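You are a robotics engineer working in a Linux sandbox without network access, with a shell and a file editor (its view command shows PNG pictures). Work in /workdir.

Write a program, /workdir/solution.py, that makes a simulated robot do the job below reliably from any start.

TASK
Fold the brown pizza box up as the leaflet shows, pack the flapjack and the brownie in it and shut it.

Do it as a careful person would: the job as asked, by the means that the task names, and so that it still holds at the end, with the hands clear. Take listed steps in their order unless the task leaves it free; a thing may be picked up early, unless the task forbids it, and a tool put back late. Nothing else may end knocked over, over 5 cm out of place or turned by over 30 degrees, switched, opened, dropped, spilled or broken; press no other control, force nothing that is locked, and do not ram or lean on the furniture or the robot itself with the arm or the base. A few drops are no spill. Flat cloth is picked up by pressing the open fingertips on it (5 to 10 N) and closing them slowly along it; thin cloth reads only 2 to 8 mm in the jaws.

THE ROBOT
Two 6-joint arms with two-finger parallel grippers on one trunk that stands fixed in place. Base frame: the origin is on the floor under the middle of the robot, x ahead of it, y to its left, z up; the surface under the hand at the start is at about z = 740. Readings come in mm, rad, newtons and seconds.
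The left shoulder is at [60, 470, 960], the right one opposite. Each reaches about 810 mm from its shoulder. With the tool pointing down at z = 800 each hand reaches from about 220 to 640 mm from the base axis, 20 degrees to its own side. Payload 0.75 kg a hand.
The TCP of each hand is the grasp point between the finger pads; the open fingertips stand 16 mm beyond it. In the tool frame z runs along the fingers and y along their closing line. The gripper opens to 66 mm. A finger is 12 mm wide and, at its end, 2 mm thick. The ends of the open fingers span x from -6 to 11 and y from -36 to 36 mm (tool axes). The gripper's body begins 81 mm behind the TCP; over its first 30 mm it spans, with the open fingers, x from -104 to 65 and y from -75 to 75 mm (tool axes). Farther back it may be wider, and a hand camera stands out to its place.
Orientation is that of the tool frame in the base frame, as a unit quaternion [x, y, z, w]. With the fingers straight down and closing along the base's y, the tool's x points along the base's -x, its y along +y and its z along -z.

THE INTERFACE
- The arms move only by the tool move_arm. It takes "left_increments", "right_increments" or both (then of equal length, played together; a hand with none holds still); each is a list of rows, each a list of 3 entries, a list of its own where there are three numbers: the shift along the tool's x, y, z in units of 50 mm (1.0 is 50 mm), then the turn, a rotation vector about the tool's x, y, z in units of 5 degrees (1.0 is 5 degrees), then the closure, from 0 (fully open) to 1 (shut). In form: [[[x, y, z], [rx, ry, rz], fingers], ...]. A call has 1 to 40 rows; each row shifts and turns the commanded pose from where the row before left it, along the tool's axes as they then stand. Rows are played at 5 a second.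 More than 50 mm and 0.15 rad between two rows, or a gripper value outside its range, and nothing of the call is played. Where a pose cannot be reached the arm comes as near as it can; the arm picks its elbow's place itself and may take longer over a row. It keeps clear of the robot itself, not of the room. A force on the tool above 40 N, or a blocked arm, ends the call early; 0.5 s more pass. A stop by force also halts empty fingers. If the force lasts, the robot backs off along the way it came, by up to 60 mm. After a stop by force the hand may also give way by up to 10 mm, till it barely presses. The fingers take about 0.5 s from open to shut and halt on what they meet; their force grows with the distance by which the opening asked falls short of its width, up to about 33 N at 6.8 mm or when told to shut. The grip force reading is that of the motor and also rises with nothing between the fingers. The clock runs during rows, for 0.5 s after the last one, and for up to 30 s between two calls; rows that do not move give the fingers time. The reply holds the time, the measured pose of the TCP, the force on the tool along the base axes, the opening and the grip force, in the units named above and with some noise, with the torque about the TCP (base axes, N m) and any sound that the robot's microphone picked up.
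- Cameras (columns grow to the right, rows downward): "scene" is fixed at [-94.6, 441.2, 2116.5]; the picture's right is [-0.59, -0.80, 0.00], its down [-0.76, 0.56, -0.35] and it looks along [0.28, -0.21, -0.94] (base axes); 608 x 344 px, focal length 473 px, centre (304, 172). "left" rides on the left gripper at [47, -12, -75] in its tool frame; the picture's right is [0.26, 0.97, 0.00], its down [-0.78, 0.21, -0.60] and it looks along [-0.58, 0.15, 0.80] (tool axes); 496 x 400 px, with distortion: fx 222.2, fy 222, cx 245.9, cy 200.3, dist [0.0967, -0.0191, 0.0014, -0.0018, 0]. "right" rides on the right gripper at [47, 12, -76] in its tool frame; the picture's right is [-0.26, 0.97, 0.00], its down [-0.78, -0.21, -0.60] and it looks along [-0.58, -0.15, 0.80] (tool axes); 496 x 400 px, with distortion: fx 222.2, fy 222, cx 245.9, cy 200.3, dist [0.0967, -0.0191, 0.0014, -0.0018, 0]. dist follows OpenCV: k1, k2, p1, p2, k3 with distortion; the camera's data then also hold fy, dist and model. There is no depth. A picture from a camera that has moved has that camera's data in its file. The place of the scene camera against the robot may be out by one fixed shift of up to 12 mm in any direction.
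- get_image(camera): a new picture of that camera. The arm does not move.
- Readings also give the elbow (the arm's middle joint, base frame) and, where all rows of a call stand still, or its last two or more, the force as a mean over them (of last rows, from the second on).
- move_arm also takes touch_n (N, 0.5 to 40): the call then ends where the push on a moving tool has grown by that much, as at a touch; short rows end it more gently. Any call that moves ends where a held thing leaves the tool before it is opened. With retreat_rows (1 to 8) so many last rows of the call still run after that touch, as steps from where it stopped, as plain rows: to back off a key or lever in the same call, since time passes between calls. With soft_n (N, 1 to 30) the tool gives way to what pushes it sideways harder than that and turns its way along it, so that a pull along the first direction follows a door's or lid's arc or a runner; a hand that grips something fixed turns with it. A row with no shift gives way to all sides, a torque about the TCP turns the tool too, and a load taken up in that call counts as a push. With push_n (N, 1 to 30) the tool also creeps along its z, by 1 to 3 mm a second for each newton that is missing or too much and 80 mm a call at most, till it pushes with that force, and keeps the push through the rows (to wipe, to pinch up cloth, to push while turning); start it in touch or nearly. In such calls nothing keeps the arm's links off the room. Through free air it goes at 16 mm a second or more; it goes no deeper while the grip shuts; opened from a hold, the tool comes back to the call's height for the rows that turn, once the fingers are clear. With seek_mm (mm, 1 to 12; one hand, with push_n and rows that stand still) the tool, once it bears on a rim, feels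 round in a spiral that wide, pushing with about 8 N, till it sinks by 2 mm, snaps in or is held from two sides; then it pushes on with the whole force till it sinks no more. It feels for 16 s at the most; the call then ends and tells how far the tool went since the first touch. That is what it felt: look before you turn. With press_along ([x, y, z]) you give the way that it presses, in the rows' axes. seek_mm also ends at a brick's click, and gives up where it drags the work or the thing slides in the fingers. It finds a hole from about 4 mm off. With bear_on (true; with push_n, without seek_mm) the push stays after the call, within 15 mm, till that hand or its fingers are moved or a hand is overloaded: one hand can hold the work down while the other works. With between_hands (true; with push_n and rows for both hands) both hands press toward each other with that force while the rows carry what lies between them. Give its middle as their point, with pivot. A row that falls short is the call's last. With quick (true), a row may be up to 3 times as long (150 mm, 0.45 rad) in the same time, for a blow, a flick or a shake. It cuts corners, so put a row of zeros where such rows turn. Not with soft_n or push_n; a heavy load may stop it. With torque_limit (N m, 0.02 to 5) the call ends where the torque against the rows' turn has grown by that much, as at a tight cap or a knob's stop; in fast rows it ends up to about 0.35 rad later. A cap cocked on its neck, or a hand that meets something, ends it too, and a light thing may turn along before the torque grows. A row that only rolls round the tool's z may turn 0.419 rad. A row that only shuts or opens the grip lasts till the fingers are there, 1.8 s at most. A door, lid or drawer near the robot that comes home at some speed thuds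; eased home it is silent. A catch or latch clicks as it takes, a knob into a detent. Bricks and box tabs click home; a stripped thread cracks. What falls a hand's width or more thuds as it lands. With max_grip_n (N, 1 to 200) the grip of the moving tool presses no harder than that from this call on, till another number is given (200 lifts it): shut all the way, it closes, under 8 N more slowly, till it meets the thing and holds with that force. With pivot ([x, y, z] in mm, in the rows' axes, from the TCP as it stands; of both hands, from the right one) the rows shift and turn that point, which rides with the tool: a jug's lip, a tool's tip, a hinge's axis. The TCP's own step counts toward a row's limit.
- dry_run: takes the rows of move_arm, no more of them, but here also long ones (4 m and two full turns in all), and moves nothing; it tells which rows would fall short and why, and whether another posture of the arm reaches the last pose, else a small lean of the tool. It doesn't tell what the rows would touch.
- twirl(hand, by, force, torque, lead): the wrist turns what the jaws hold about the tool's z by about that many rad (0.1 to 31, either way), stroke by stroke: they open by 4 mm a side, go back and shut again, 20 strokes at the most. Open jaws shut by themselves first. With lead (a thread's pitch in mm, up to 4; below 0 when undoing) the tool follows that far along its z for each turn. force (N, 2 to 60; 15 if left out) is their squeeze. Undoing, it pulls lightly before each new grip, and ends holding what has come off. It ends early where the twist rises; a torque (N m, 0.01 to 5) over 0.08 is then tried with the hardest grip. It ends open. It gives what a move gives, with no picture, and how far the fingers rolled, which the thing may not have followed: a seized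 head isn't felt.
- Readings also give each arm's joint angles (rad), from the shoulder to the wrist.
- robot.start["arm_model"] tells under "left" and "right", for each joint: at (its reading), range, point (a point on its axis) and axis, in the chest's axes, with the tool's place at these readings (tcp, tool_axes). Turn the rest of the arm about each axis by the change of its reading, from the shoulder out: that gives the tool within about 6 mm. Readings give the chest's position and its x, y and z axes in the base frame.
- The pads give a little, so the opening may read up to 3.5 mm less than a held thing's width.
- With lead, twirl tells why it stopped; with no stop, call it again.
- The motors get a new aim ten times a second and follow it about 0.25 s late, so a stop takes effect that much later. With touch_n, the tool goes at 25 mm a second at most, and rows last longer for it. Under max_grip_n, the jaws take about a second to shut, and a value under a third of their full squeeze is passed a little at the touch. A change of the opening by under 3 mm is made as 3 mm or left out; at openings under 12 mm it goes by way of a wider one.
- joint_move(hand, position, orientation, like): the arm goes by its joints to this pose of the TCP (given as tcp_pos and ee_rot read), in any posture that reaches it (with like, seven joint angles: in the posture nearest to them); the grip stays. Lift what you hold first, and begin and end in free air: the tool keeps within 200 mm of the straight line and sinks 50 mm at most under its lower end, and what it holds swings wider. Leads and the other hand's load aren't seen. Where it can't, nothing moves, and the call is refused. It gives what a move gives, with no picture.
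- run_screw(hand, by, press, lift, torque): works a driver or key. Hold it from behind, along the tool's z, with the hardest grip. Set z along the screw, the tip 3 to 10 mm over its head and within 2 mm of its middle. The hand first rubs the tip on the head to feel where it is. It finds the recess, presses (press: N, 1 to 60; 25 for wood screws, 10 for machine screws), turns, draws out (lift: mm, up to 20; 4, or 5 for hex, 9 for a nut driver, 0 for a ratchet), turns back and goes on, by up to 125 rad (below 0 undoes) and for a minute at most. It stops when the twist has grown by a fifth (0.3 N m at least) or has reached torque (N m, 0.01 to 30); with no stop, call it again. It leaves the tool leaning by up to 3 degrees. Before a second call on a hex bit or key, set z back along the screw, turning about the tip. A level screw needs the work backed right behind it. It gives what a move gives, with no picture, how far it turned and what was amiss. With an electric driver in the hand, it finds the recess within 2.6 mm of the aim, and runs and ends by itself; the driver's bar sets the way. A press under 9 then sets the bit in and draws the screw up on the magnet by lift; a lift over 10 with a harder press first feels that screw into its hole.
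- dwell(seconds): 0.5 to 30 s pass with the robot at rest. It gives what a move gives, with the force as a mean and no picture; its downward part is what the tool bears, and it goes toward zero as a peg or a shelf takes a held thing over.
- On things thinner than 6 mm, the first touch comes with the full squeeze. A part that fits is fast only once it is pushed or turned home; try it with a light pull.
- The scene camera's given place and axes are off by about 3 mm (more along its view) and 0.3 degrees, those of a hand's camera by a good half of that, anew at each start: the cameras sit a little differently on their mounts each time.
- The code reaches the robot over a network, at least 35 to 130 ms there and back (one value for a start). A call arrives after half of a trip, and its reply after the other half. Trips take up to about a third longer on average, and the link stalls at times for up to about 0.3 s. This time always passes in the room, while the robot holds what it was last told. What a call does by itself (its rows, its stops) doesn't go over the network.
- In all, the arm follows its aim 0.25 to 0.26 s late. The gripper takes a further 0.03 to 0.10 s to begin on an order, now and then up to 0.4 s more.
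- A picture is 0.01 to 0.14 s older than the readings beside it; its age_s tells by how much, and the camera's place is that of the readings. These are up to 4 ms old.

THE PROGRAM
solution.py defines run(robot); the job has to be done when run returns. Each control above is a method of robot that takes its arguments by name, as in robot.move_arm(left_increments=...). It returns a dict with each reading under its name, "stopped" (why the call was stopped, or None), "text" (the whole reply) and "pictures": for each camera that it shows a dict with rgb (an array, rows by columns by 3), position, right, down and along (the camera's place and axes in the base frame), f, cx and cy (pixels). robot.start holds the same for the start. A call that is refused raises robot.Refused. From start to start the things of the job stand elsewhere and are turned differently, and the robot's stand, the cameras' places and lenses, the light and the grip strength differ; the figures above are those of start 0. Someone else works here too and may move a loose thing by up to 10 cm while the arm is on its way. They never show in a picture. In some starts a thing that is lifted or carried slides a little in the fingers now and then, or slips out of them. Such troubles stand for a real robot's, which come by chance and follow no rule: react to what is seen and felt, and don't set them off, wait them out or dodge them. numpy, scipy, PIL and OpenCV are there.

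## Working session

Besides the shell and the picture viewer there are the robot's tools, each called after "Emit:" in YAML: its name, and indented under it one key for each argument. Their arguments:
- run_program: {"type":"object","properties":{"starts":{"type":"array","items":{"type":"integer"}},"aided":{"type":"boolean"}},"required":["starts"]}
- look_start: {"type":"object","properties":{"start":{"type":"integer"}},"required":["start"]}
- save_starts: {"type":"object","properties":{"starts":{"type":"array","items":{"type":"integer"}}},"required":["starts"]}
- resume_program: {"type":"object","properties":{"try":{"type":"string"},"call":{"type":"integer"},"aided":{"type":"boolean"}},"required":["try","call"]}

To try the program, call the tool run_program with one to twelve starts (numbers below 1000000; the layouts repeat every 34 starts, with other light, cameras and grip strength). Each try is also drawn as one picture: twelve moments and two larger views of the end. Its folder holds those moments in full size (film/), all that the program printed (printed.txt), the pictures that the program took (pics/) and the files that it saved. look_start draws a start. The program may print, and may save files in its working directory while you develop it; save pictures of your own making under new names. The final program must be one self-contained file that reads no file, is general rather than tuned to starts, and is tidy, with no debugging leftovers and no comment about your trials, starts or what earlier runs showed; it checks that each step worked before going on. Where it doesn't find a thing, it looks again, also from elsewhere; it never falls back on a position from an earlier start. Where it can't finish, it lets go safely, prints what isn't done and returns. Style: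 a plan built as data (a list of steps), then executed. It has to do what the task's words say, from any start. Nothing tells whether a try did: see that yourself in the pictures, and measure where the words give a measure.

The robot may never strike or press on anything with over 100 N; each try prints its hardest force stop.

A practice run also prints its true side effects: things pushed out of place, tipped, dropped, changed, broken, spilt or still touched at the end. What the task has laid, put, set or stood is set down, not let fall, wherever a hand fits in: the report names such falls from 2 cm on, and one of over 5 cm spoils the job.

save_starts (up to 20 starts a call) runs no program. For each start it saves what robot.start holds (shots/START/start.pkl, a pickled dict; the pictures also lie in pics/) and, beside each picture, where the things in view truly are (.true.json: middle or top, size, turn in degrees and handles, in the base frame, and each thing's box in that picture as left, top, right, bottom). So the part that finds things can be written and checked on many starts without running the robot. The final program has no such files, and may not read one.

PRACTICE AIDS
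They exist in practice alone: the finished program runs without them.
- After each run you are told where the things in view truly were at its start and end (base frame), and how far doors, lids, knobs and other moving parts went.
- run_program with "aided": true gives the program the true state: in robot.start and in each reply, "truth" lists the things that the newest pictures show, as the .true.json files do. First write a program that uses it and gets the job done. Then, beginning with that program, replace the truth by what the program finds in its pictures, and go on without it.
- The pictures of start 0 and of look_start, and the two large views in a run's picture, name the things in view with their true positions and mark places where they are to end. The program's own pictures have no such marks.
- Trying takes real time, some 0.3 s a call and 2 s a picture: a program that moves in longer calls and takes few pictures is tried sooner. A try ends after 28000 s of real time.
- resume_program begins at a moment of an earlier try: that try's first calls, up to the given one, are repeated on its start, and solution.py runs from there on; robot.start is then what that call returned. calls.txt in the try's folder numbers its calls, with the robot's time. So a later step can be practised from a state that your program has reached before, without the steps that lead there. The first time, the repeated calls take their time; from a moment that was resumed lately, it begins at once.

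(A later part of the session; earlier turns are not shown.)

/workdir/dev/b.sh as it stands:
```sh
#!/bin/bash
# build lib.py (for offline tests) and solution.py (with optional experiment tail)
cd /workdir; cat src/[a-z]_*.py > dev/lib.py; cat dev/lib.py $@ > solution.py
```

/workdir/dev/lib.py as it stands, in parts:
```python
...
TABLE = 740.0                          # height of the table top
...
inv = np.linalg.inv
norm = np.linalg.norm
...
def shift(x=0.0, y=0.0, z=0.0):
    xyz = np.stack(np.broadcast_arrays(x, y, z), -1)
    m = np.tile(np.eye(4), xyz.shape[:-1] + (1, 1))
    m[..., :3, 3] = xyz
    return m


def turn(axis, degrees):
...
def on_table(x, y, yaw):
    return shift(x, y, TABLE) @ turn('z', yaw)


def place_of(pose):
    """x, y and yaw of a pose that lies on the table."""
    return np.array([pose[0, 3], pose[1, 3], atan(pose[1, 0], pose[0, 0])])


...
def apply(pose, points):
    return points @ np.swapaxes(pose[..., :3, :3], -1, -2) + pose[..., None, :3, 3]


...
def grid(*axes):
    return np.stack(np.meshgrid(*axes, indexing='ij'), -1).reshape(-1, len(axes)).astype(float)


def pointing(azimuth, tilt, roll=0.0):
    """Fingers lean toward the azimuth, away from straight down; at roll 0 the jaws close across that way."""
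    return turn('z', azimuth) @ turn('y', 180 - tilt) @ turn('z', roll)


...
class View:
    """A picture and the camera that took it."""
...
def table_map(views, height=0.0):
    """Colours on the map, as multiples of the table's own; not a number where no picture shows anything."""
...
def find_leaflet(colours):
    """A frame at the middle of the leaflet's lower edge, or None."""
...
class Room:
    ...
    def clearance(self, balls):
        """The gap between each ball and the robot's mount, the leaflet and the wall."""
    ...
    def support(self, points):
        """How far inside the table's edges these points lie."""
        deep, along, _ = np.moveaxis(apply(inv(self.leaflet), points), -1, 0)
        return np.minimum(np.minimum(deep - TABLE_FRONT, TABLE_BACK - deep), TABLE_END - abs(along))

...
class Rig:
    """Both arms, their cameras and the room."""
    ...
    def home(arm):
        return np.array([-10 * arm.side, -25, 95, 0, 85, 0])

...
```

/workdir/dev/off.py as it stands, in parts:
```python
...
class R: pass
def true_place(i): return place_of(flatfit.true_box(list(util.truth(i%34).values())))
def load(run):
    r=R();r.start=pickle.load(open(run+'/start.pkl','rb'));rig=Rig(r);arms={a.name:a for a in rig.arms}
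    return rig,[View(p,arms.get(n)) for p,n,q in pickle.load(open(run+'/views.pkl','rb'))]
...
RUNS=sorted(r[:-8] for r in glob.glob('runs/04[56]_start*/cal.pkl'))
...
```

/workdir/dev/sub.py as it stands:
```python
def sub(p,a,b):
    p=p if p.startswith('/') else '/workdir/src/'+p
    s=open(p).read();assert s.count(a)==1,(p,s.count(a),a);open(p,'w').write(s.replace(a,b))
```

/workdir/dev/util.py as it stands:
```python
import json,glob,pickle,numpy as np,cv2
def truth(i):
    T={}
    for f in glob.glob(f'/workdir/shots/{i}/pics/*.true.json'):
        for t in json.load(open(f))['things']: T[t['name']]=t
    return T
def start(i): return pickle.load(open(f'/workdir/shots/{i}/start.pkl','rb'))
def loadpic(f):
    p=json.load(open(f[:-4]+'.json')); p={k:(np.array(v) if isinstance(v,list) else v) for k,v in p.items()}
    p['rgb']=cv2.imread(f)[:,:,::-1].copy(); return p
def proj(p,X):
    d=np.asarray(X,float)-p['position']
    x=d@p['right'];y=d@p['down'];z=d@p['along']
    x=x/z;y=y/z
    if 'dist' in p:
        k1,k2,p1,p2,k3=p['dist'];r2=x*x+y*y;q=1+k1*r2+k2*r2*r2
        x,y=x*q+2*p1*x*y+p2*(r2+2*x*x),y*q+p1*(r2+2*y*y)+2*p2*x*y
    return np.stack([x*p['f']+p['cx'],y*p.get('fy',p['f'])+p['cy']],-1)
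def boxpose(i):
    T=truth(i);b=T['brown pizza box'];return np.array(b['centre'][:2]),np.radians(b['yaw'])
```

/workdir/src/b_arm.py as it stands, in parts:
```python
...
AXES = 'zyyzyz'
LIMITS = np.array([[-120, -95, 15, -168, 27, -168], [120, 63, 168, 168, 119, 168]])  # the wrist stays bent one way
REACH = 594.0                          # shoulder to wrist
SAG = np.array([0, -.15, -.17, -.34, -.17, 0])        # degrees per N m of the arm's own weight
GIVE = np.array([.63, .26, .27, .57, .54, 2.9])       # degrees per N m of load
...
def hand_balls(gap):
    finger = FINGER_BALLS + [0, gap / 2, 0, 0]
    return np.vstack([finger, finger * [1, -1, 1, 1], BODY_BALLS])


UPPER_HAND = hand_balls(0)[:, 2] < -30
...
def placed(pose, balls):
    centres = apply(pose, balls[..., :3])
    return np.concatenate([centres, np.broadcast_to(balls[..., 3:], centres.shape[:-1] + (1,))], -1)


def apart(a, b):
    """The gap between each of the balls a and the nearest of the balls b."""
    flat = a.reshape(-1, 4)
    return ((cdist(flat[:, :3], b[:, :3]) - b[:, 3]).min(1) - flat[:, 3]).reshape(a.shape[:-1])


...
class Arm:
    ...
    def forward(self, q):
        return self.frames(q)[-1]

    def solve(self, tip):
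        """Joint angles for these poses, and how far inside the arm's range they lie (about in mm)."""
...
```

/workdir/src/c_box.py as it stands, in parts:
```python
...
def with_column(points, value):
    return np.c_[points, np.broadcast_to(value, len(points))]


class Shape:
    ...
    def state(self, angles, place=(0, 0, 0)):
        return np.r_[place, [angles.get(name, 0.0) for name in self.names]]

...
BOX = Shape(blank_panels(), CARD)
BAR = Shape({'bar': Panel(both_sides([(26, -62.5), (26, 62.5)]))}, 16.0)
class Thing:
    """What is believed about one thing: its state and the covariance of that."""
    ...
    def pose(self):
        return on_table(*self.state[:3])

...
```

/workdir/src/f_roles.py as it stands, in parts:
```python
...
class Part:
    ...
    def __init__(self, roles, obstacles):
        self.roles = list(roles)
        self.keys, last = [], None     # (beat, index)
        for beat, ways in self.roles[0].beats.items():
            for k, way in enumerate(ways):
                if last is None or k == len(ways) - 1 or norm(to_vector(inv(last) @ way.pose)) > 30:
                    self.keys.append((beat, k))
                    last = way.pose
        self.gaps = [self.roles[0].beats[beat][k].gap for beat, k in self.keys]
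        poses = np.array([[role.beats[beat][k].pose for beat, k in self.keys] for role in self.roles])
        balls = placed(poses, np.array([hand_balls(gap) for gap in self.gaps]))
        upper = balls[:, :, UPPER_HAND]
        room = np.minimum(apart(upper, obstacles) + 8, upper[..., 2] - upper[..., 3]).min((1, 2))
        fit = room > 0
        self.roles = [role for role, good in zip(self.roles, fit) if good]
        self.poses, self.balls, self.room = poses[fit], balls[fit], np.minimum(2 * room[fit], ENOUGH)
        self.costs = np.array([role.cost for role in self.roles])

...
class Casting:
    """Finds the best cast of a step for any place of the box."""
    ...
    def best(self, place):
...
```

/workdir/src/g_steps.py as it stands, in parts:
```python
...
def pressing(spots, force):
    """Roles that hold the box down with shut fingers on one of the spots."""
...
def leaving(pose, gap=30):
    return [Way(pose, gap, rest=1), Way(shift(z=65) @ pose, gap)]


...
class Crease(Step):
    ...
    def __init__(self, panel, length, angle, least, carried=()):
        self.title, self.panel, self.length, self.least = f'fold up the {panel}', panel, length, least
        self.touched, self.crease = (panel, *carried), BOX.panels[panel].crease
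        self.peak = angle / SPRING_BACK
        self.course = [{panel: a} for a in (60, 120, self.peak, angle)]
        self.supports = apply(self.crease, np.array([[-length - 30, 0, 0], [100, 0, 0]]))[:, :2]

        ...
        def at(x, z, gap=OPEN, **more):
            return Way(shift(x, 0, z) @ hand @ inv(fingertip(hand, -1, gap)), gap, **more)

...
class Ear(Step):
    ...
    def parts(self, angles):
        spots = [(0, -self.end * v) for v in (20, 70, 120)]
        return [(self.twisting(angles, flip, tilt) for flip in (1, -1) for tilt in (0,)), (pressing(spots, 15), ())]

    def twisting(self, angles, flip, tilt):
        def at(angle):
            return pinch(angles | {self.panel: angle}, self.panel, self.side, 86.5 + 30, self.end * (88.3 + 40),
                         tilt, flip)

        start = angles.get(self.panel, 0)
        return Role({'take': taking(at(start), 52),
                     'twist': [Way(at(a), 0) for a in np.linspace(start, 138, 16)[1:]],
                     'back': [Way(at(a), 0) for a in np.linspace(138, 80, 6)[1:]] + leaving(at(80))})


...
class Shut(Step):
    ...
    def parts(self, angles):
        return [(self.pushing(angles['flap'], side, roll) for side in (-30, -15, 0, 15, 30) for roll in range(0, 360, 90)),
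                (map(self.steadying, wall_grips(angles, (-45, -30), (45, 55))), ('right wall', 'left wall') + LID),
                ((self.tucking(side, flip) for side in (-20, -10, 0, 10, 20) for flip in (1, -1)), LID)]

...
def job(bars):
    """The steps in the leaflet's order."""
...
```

View /tmp/m.png

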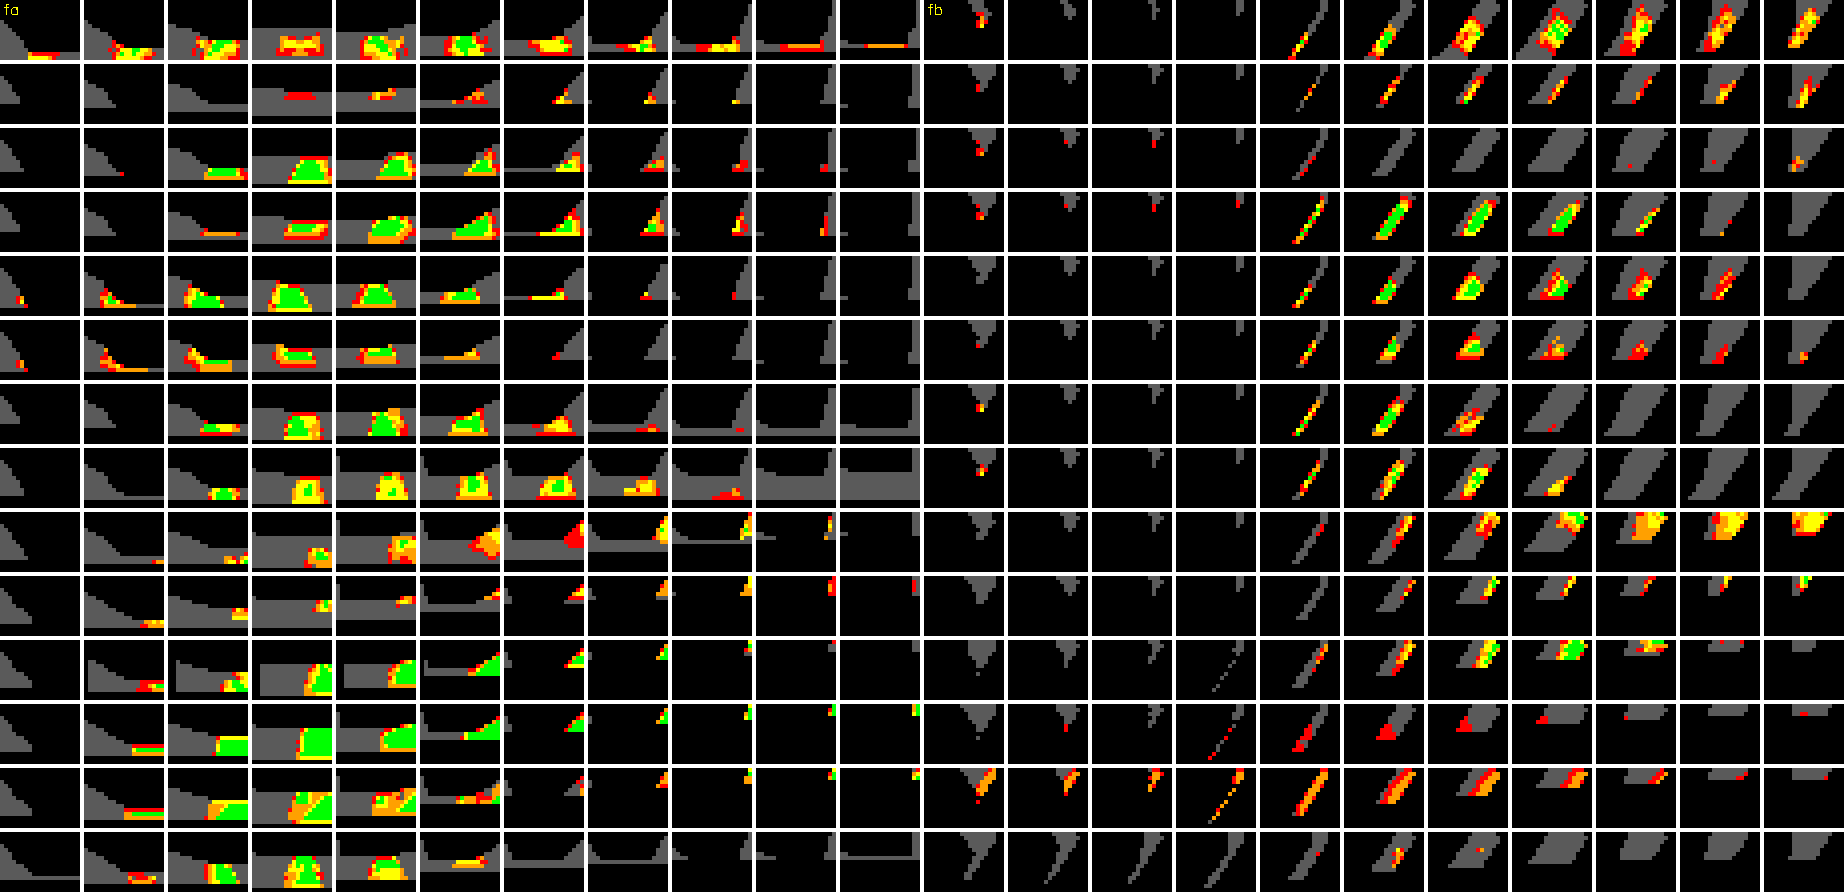

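```bash
cd /workdir; cat > /tmp/t.py <<'E'
from off import *
rooms={}
for i in range(34):
    T=util.truth(i);s=util.start(i);r=R();r.start=s;rig=Rig(r)
    views=[View(s['pictures']['scene'])]+[View(s['pictures'][a.name],a) for a in rig.arms]
    l=find_leaflet(table_map(views[:1]))
    t=T.get('leaflet');lt=None
    if t: lt=on_table(*t['centre'][:2],t['yaw']+90)@shift(-96.5)
    if lt is not None: print(i,l is not None and place_of(inv(lt)@l+shift(z=0)*0))
    else: print(i,'vision',l is not None and place_of(l))
    rooms[i]=(lt if lt is not None else l,true_place(i),[(*T[n]['centre'][:2],T[n]['yaw']) for n in('flapjack','brownie')])
pickle.dump(rooms,open('dev/rooms.pkl','wb'))
E
./py /tmp/t.py 2>&1 | paste - - -
```

```text
0 [129.5 224.  -87. ]	1 [ 8.8 21.2 -0. ]	2 vision [660. 140.   0.]
3 vision [644.  136.    4.5]	4 [ 7.1 24.9  0.5]	5 vision [664.  260.   -1.5]
6 vision [756.   68.   10.5]	7 [13.8 31.8 -0. ]	8 [14.7 12.7  0.5]
9 [  4.8 -20.7   0. ]	10 [ 9.5 10.6 -0. ]	11 [26.8 30.8  0.5]
12 vision [868. 344.   3.]	13 [ 9.4 13.1  0. ]	14 vision [840. 344. -63.]
15 [-0.4 33.7  0.5]	16 vision [656. 292.   0.]	17 vision [796. 628. -54.]
18 [ 2.5 -7.   0. ]	19 [ -4.5 -11.    0. ]	20 vision [744.  412.  -52.5]
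21 [10.3  4.3  0.5]	22 [18.7  9.4 -1. ]	23 [10.8  6.3  1. ]
24 vision [720. 288.   0.]	25 [16.3 17.7 -0.5]	26 vision [652. 184.   0.]
27 [12.9  9.9  1. ]	28 vision [640. 268.   0.]	29 [9.4 2.5 1. ]
30 [9.5 1.  0. ]	31 [10.7 10.5  1. ]	32 [24.2 44.2  0.5]
33 vision [696.  48.   0.]		
```

```bash
cd /workdir; cat > /tmp/t.py <<'E'
from off import *
rooms=pickle.load(open('dev/rooms.pkl','rb'))
for r in RUNS:
    i=int(r.split('start')[1]);l=pickle.load(open(r+'/room.pkl','rb'))[0]
    if 'leaflet' in util.truth(i): print(i,place_of(inv(rooms[i][0])@l),end='; ')
for i,p in {6:(600,150,0),12:(564,92,0),14:(570,300,0),17:(660,300,0),20:(620,150,0),3:(640,136,0),24:(712,304,0)}.items(): rooms[i]=(on_table(*p),*rooms[i][1:])
pickle.dump(rooms,open('dev/rooms.pkl','wb'))
print()
for i in range(34):
    rig=truthrig(i);out=[]
    for b in rig.room.bars:
        row=[]
        for tl,sd,off in((40,0,0),(55,0,0),(55,6,0),(55,6,25)):
            G=np.array([b.pose@shift(0,o,z)@turn('y',s)@pointing(90,t,r) for t in range(-tl,tl+1,5) for r in(0,180) for s in{-sd,0,sd} for o in{-off,0,off} for z in(5,60)])
            bl=placed(G,hand_balls(66));up=bl[:,UPPER_HAND]
            near=np.minimum(rig.room.clearance(bl).min(1),(up[...,2]-up[...,3]-TABLE).min(1))
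            row.append([np.minimum(a.solve(G)[1],near).reshape(-1,2).min(1).max() for a in rig.arms])
        if np.max(row[0])<20: print(i,b.state[:3],np.array(row).round().tolist())
E
cat >> dev/off.py <<'E'
def truthrig(i):
    r=R();r.start=util.start(i);rig=Rig(r);l,b,bars=pickle.load(open('/workdir/dev/rooms.pkl','rb'))[i]
    rig.room.leaflet=l;rig.room.box=Thing(BOX,b);rig.room.bars=[Thing(BAR,p) for p in bars]
    for a in rig.arms: a.q=a.goal=rig.home(a);a.tip=a.forward(a.q)
    return rig
E
./py /tmp/t.py
```

```text
7 [ 5.3  0.7 -0. ]; 0 [-2.5 12.   1.5]; 1 [ 8.8  4.2 -0. ]; 15 [ 5.1 -9.2  0.5]; 19 [3.5 5.  0. ]; 21 [7.5 7.2 0.5]; 30 [1.5 1.  0. ]; 32 [ 3.2 -1.8  2. ]; 4 [ 6.6 -3.4  0.5]; 
0 [475. -83.  42.] [[-1.0, 9.0], [-1.0, 9.0], [0.0, 20.0], [6.0, 20.0]]
1 [634. 119.  34.] [[2.0, -213.0], [2.0, -213.0], [3.0, -195.0], [3.0, -193.0]]
3 [ 611. -190. -136.] [[-126.0, -17.0], [-93.0, -17.0], [-93.0, -1.0], [-68.0, 2.0]]
4 [ 490. -105. -140.] [[-10.0, 11.0], [-10.0, 11.0], [-9.0, 21.0], [-0.0, 21.0]]
4 [586.  55.  27.] [[7.0, -120.0], [7.0, -120.0], [7.0, -103.0], [13.0, -100.0]]
7 [ 658.  119. -102.] [[17.0, -178.0], [17.0, -167.0], [17.0, -156.0], [24.0, -147.0]]
8 [641. 104.  41.] [[2.0, -222.0], [2.0, -222.0], [4.0, -201.0], [10.0, -200.0]]
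10 [560.  26.  89.] [[-3.0, -38.0], [-2.0, -35.0], [3.0, -24.0], [10.0, -13.0]]
11 [589. -71.   7.] [[-57.0, -34.0], [-46.0, -34.0], [-42.0, -16.0], [-39.0, -10.0]]
11 [598. 106. -87.] [[8.0, -101.0], [9.0, -83.0], [12.0, -73.0], [17.0, -59.0]]
13 [552. -57.  36.] [[-10.0, -49.0], [-10.0, -49.0], [-8.0, -32.0], [-1.0, -32.0]]
13 [621. 117.   0.] [[-28.0, -124.0], [-26.0, -106.0], [-13.0, -96.0], [-7.0, -81.0]]
15 [ 570.  -89. -129.] [[-39.0, -33.0], [-24.0, -33.0], [-24.0, -20.0], [-12.0, -17.0]]
15 [ 635.  138. -120.] [[7.0, -223.0], [7.0, -223.0], [7.0, -206.0], [13.0, -203.0]]
17 [250. -48.  -3.] [[-5.0, -4.0], [-3.0, -4.0], [7.0, 7.0], [8.0, 8.0]]
17 [ 527. -109.    0.] [[-47.0, 19.0], [-44.0, 19.0], [-40.0, 25.0], [-30.0, 28.0]]
21 [ 534.  -30. -161.] [[-0.0, -33.0], [1.0, -33.0], [2.0, -14.0], [8.0, -9.0]]
21 [665. 211. 167.] [[-54.0, -197.0], [-54.0, -170.0], [-35.0, -163.0], [-34.0, -143.0]]
23 [430. -40.  67.] [[16.0, 15.0], [16.0, 15.0], [17.0, 24.0], [22.0, 25.0]]
23 [568. -34. 169.] [[-55.0, -1.0], [-48.0, -0.0], [-41.0, 4.0], [-38.0, 11.0]]
24 [ 613. -176.  118.] [[-239.0, 18.0], [-239.0, 18.0], [-221.0, 18.0], [-219.0, 23.0]]
25 [546. -65.  53.] [[-13.0, -32.0], [-9.0, -32.0], [-9.0, -17.0], [-1.0, -14.0]]
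25 [ 598.  102. -139.] [[12.0, -188.0], [12.0, -188.0], [12.0, -167.0], [19.0, -167.0]]
27 [471.   1. 101.] [[-1.0, 17.0], [-1.0, 17.0], [7.0, 17.0], [11.0, 22.0]]
27 [567. 161. -42.] [[-4.0, -75.0], [-4.0, -48.0], [9.0, -47.0], [10.0, -44.0]]
31 [518.  56.  14.] [[20.0, -40.0], [20.0, -40.0], [20.0, -36.0], [24.0, -30.0]]
31 [ 611.  117. -174.] [[-8.0, -128.0], [-8.0, -113.0], [0.0, -103.0], [6.0, -91.0]]
32 [ 496.   30. -174.] [[18.0, -8.0], [18.0, -7.0], [19.0, -0.0], [23.0, 6.0]]
```

```bash
cd /workdir; cat > /tmp/t.py <<'E'
from off import *
rig=truthrig(11);b=rig.room.bars[0];a=rig.arms[1];print(a.hand[:3,3],a.upper,a.fore,a.bend)
for t in(0,20,30,40,50,55):
  for r in(0,180):
    G=b.pose@shift(z=5)@pointing(90,t,r);bl=placed(G,hand_balls(66));up=bl[UPPER_HAND]
    print(t,r,a.solve(G),(up[...,2]-up[...,3]-TABLE).min().round(),norm((G@inv(a.hand))[:3,3]-a.shoulder).round())
print(np.degrees(util.start(0)['arm_model']['left']['range']))
E
./py /tmp/t.py
```

```text
[  5.    0.  215.7] 305.8098428762554 299.98578299646135 11.221214877553185
0 0 (array([ 37.4,  78.7,  11.2,   0. ,  90.1, -59.6]), np.float64(-71.11880971981827)) 34.0 665.0
0 180 (array([ 36.6,  78.7,  11.2,   0. ,  90.1, 119.6]), np.float64(-66.11505846044486)) 34.0 660.0
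20 0 (array([ 31.6,  79.7,  11.2,  18.4,  80.9, -67. ]), np.float64(-36.97160103359329)) 33.0 631.0
20 180 (array([ 30.8,  80.1,  11.2,  18.5,  80.8, 112.1]), np.float64(-34.122688967649935)) 30.0 627.0
30 0 (array([ 28.7,  81.2,  11.2,  28.4,  77.3, -72.2]), np.float64(-36.32832861970587)) 30.0 618.0
30 180 (array([ 27.9,  81.6,  11.2,  28.6,  77.2, 106.9]), np.float64(-37.28362028627842)) 25.0 615.0
40 0 (array([ 25.9,  83.2,  11.2,  39.1,  74.5, -78.1]), np.float64(-40.338809743374355)) 27.0 608.0
40 180 (array([ 25.2,  83.8,  11.2,  39.3,  74.5, 100.9]), np.float64(-41.58534679533409)) 15.0 606.0
50 0 (array([ 23.5,  79.9,  23. ,  51.8,  69.2, -89.6]), np.float64(-33.71317886924811)) 18.0 603.0
50 180 (array([22.9, 79.9, 24.4, 52.2, 68.8, 88.8]), np.float64(-33.81695458010921)) -15.0 602.0
55 0 (array([ 22.4,  80.2,  25.1,  57.9,  68.8, -94.3]), np.float64(-34.447711702330196)) 8.0 601.0
55 180 (array([21.8, 80.8, 25.5, 58.2, 68.7, 84.5]), np.float64(-35.67735462548953)) -30.0 601.0
[[-175.  175.]
 [-104.   70.]
 [   0.    0.]
 [   2.  178.]
 [-175.  175.]
 [-105.  126.]
 [-175.  175.]]
```

```bash
cd /workdir; cat > /tmp/s.py <<'E'
from sub import sub
sub('b_arm.py','[120, 63, 168','[120, 68, 168')
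sub('b_arm.py','REACH = 594.0 ','REACH = 601.0 ')
E
./py /tmp/s.py; dev/b.sh; cat > /tmp/t.py <<'E'
from off import *
for i in range(34):
    rig=truthrig(i);out=[]
    for b in rig.room.bars:
        row=[]
        for tl,sd,off,yw in((50,0,0,0),(50,0,25,0),(50,6,25,0),(50,6,45,0),(50,8,45,12)):
            G=np.array([b.pose@shift(0,o,z)@turn('z',y)@turn('y',s)@pointing(90,t,r) for t in range(-tl,tl+1,5) for r in(0,180) for s in{-sd,0,sd} for o in{-off,0,off} for y in{-yw,0,yw} for z in(7,45)])
            bl=placed(G,hand_balls(66));up=bl[:,UPPER_HAND]
            near=np.minimum(rig.room.clearance(bl).min(1),2*(up[...,2]-up[...,3]-TABLE).min(1))
            row.append([np.minimum(a.solve(G)[1],near).reshape(-1,2).min(1).max() for a in rig.arms])
        if np.max(row[0])<8: print(i,b.state[:3],np.array(row).max(1).round().tolist(),[norm(a.shoulder[:2]-b.state[:2]).round() for a in rig.arms])
E
./py /tmp/t.py
```

```text
1 [634. 119.  34.] [7.0, 7.0, 11.0, 11.0, 14.0] [np.float64(673.0), np.float64(822.0)]
3 [ 611. -190. -136.] [-6.0, -3.0, 12.0, 14.0, 24.0] [np.float64(860.0), np.float64(618.0)]
11 [589. -71.   7.] [-23.0, -14.0, 0.0, 5.0, 19.0] [np.float64(757.0), np.float64(663.0)]
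13 [552. -57.  36.] [0.0, 6.0, 7.0, 12.0, 15.0] [np.float64(721.0), np.float64(642.0)]
13 [621. 117.   0.] [-15.0, -8.0, 4.0, 8.0, 21.0] [np.float64(663.0), np.float64(812.0)]
15 [ 570.  -89. -129.] [-21.0, -5.0, -4.0, 3.0, 12.0] [np.float64(757.0), np.float64(637.0)]
17 [250. -48.  -3.] [-3.0, -2.0, 8.0, 9.0, 29.0] [np.float64(552.0), np.float64(463.0)]
21 [665. 211. 167.] [-47.0, -47.0, -26.0, -26.0, -12.0] [np.float64(658.0), np.float64(911.0)]
25 [546. -65.  53.] [-2.0, 7.0, 8.0, 12.0, 14.0] [np.float64(723.0), np.float64(633.0)]
27 [567. 161. -42.] [7.0, 8.0, 21.0, 22.0, 29.0] [np.float64(594.0), np.float64(809.0)]
31 [ 611.  117. -174.] [3.0, 9.0, 16.0, 20.0, 25.0] [np.float64(654.0), np.float64(805.0)]
```

```bash
cd /workdir; cat > /tmp/s.py <<'E'
from sub import sub
sub('f_roles.py','''        poses = np.array([[role.beats[beat][k].pose for beat, k in self.keys] for role in self.roles])
        balls = placed(poses, np.array([hand_balls(gap) for gap in self.gaps]))
        upper = balls[:, :, UPPER_HAND]
        room = np.minimum(apart(upper, obstacles) + 8, upper[..., 2] - upper[..., 3]).min((1, 2))
        fit = room > 0
''','''        ways = [[role.beats[beat][k] for beat, k in self.keys] for role in self.roles]
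        balls = placed(np.array([[way.pose for way in row] for row in ways]), np.array(list(map(hand_balls, self.gaps))))
        poses = np.array([[shift(*np.divide(way.load, STIFFNESS)) @ way.pose for way in row] for row in ways])
        room = np.minimum(apart(balls, obstacles).min((1, 2)) + 6, (balls @ [0, 0, 1, -1])[..., UPPER_HAND].min((1, 2)))
        fit = room > 0
''')
sub('b_arm.py','''SAG = np''','''STIFFNESS = 1.3                        # N for each mm that the fingers are off their aim, roughly
SAG = np''')
sub('g_steps.py','''        spots = [(0, -self.end * v) for v in (20, 70, 120)]
        return [(self.twisting(angles, flip, tilt) for flip in (1, -1) for tilt in (0,)), (pressing(spots, 15), ())]
''','''        spots = grid([-45 * self.side], [-180, -40, 40, 130])
        return [(self.twisting(angles, flip, tilt) for flip in (1, -1) for tilt in (-15, 0, 15)), (pressing(spots, 15), ())]
''')
sub('g_steps.py','''[1:]] + leaving(at(80))})''','''[1:]] + leaving(at(80))}, abs(tilt) / 2)''')
sub('g_steps.py','''for side in (-30, -15, 0, 15, 30) for roll in range(0, 360, 90))''','''for side in range(-40, 41, 10) for roll in range(0, 360, 45))''')
E
./py /tmp/s.py; dev/b.sh; cat > /tmp/t.py <<'E'
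from off import *
def clear(room,course,places,bars=()):
    balls=np.vstack([BOX.balls(BOX.state(a)) for a in course])-[0,0,TABLE,0]
    balls=balls[np.unique(np.round(balls[:,:3]/14),axis=0,return_index=True)[1]]
    w=placed(on_table(*places.T),balls)
    hi=room.clearance(w[:,balls[:,2]>25]).min(1,initial=99)
    deep,along,_=np.moveaxis(apply(inv(room.leaflet),w[...,:3]),-1,0)
    lo=np.maximum(-deep,abs(along)-210).min(1)
    sup=room.support(apply(on_table(*places.T),with_column(grid([-86,86],[-91,148]),0))).min(1)+20
    return np.minimum(np.minimum(hi,lo-5),sup)
X,Y,W=np.arange(250,620,25),np.arange(-260,420,35),np.arange(-12,85,12)
P=grid(X,Y,W)
for i in map(int,sys.argv[1:]):
  rig=truthrig(i);room=rig.room;angles={};out=[]
  for k,step in enumerate(job(rig.room.bars)):
    if not isinstance(step,Pack):
      c=Casting(rig,step,angles)
      ok=clear(room,[angles|x for x in step.course],P)
      if len(step.supports): ok=np.minimum(ok,room.support(apply(on_table(*P.T),with_column(step.supports,0))).min(1))
      S=np.array([min(o,c.best(p).spare) if o>0 else -1 for p,o in zip(P,ok)])
      out.append('%3d/%2d'%((S>8).sum(),S.max()))
    angles=angles|step.course[-1]
  print('%2d'%i,*out,flush=True)
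E
echo "   Rwall  Lwall  rfe    lfe    rbe    lbe    raise  roll   rw     lw     flap   shut"
(./py /tmp/t.py 0 1 4 7 9 11 13 > /tmp/a.txt & ./py /tmp/t.py 12 24 21 23 27 31 32 > /tmp/b.txt; wait); cat /tmp/a.txt /tmp/b.txt
```

```text
   Rwall  Lwall  rfe    lfe    rbe    lbe    raise  roll   rw     lw     flap   shut
 0 332/22 159/20 254/24 442/24 360/24 260/24 197/20 233/16 191/22 120/22 217/24 164/11
 1 193/22  68/15  39/24 233/24 156/24 186/24  67/20  94/12 171/22  53/19 109/24  10/11
 4 196/22  63/15  39/21 225/24 156/24 187/24  66/20  91/12 157/22  45/19  87/24   8/11
 7  97/22   5/10  29/22 105/23 128/24  95/24  30/20  15/12  61/20   0/ 0  27/22  11/ 9
 9 213/23  75/17  43/24 226/24 150/24 186/24  72/20 102/12 113/20  30/19  54/24   3/11
11 143/22  24/15  31/22 176/24 161/24 165/24  56/20  58/12  90/17   3/15  45/24  21/11
13 121/20  11/14  24/18 123/24 133/24 119/24  35/20  31/12  84/21   0/ 5  38/24   9/11
12 220/22  18/15 237/24 216/24 234/24 118/24 154/20 196/16  74/22  38/22 144/24 144/11
24 155/22 118/16 167/24 406/24 271/24 355/24 109/20 119/16 203/22  85/20 148/24 146/11
21 139/21  18/15  26/18 151/24 149/24 147/24  49/20  46/12 102/21   2/15  50/24  12/11
23 178/22  46/15  39/18 211/24 165/24 192/24  72/20  82/12 121/18  25/19  65/24  18/11
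27 145/22  29/15  32/18 166/24 160/24 152/24  57/20  61/12  71/13   1/15  28/22  20/11
31  85/20   7/14  30/22 108/24 134/24 100/24  28/20  15/12  60/15   0/ 0  25/22  13/11
32 222/22  89/15  69/24 239/24 169/24 171/24  84/20 114/16  87/13  27/19  47/22  13/11
```

```bash
cd /workdir; cat > /tmp/s.py <<'E'
from sub import sub
sub('g_steps.py','-length - 30, 0, 0','-length - 10, 0, 0')
E
./py /tmp/s.py; dev/b.sh; sed -i '/^X,Y,W/,$d' /tmp/t.py; cp /tmp/t.py /tmp/clear.py; cat >> /tmp/t.py <<'E'
X,Y,W=np.arange(250,760,20),np.arange(-360,420,25),np.arange(-12,125,8)
P=grid(X,Y,W)
for i in map(int,sys.argv[1:]):
  rig=truthrig(i);room=rig.room;angles={};out=[]
  for k,step in enumerate(job(rig.room.bars)):
    if k in(1,9):
      c=Casting(rig,step,angles)
      ok=np.concatenate([clear(room,[angles|x for x in step.course],p) for p in np.array_split(P,20)])
      if len(step.supports): ok=np.minimum(ok,room.support(apply(on_table(*P.T),with_column(step.supports,0))).min(1))
      S=np.array([min(o,c.best(p).spare) if o>0 else -1 for p,o in zip(P,ok)])
      print(i,step.title,(S>8).sum(),*[f'{P[j]} {S[j]:.0f}' for j in np.argsort(-S)[:6]],flush=True)
    angles=angles|step.course[-1]
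E
(./py /tmp/t.py 7 13 > /tmp/a.txt & ./py /tmp/t.py 31 27 > /tmp/b.txt; wait); cat /tmp/a.txt /tmp/b.txt
```

```text
7 fold up the left wall 51 [530. -35. -12.] 15 [470.  40.   4.] 15 [550. -10.  12.] 15 [450.  65.   4.] 15 [530.  15.  12.] 14 [490.  40.  76.] 13
7 fold up the left wing 178 [570. 190. 100.] 16 [650. 215. 124.] 16 [670.  65.  84.] 16 [650. 115.  92.] 15 [630. 115.  92.] 15 [730. 140. 116.] 15
13 fold up the left wall 99 [430.  90. 124.] 16 [410.  90.  84.] 16 [450.  65.  28.] 16 [430.  90.  28.] 14 [430.  90.  84.] 14 [490.  15.  12.] 13
13 fold up the left wing 182 [630.  65.  84.] 20 [570. 140.  92.] 19 [650.  65.  84.] 17 [590. 140.  92.] 17 [570. 190. 100.] 16 [650. 115.  92.] 15
31 fold up the left wall 50 [470.  40.   4.] 16 [450.  65.   4.] 15 [530.  15.  12.] 13 [490.  15.   4.] 13 [510.  15.  12.] 13 [490.  40.  12.] 12
31 fold up the left wing 162 [570. 190. 100.] 16 [650. 115.  92.] 15 [650. 215. 124.] 15 [630. 115.  92.] 15 [670. 190. 124.] 15 [690. 165. 124.] 15
27 fold up the left wall 180 [470. -35.  -4.] 16 [430.  90. 124.] 16 [430.  65.  36.] 16 [410.  90.  84.] 16 [470.  40.  28.] 16 [450.  40.  28.] 16
27 fold up the left wing 242 [630.  65.  84.] 20 [610.  65.  84.] 20 [570. 140.  92.] 19 [590.  90.  84.] 17 [650.  65.  84.] 17 [590. 140.  92.] 17
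```

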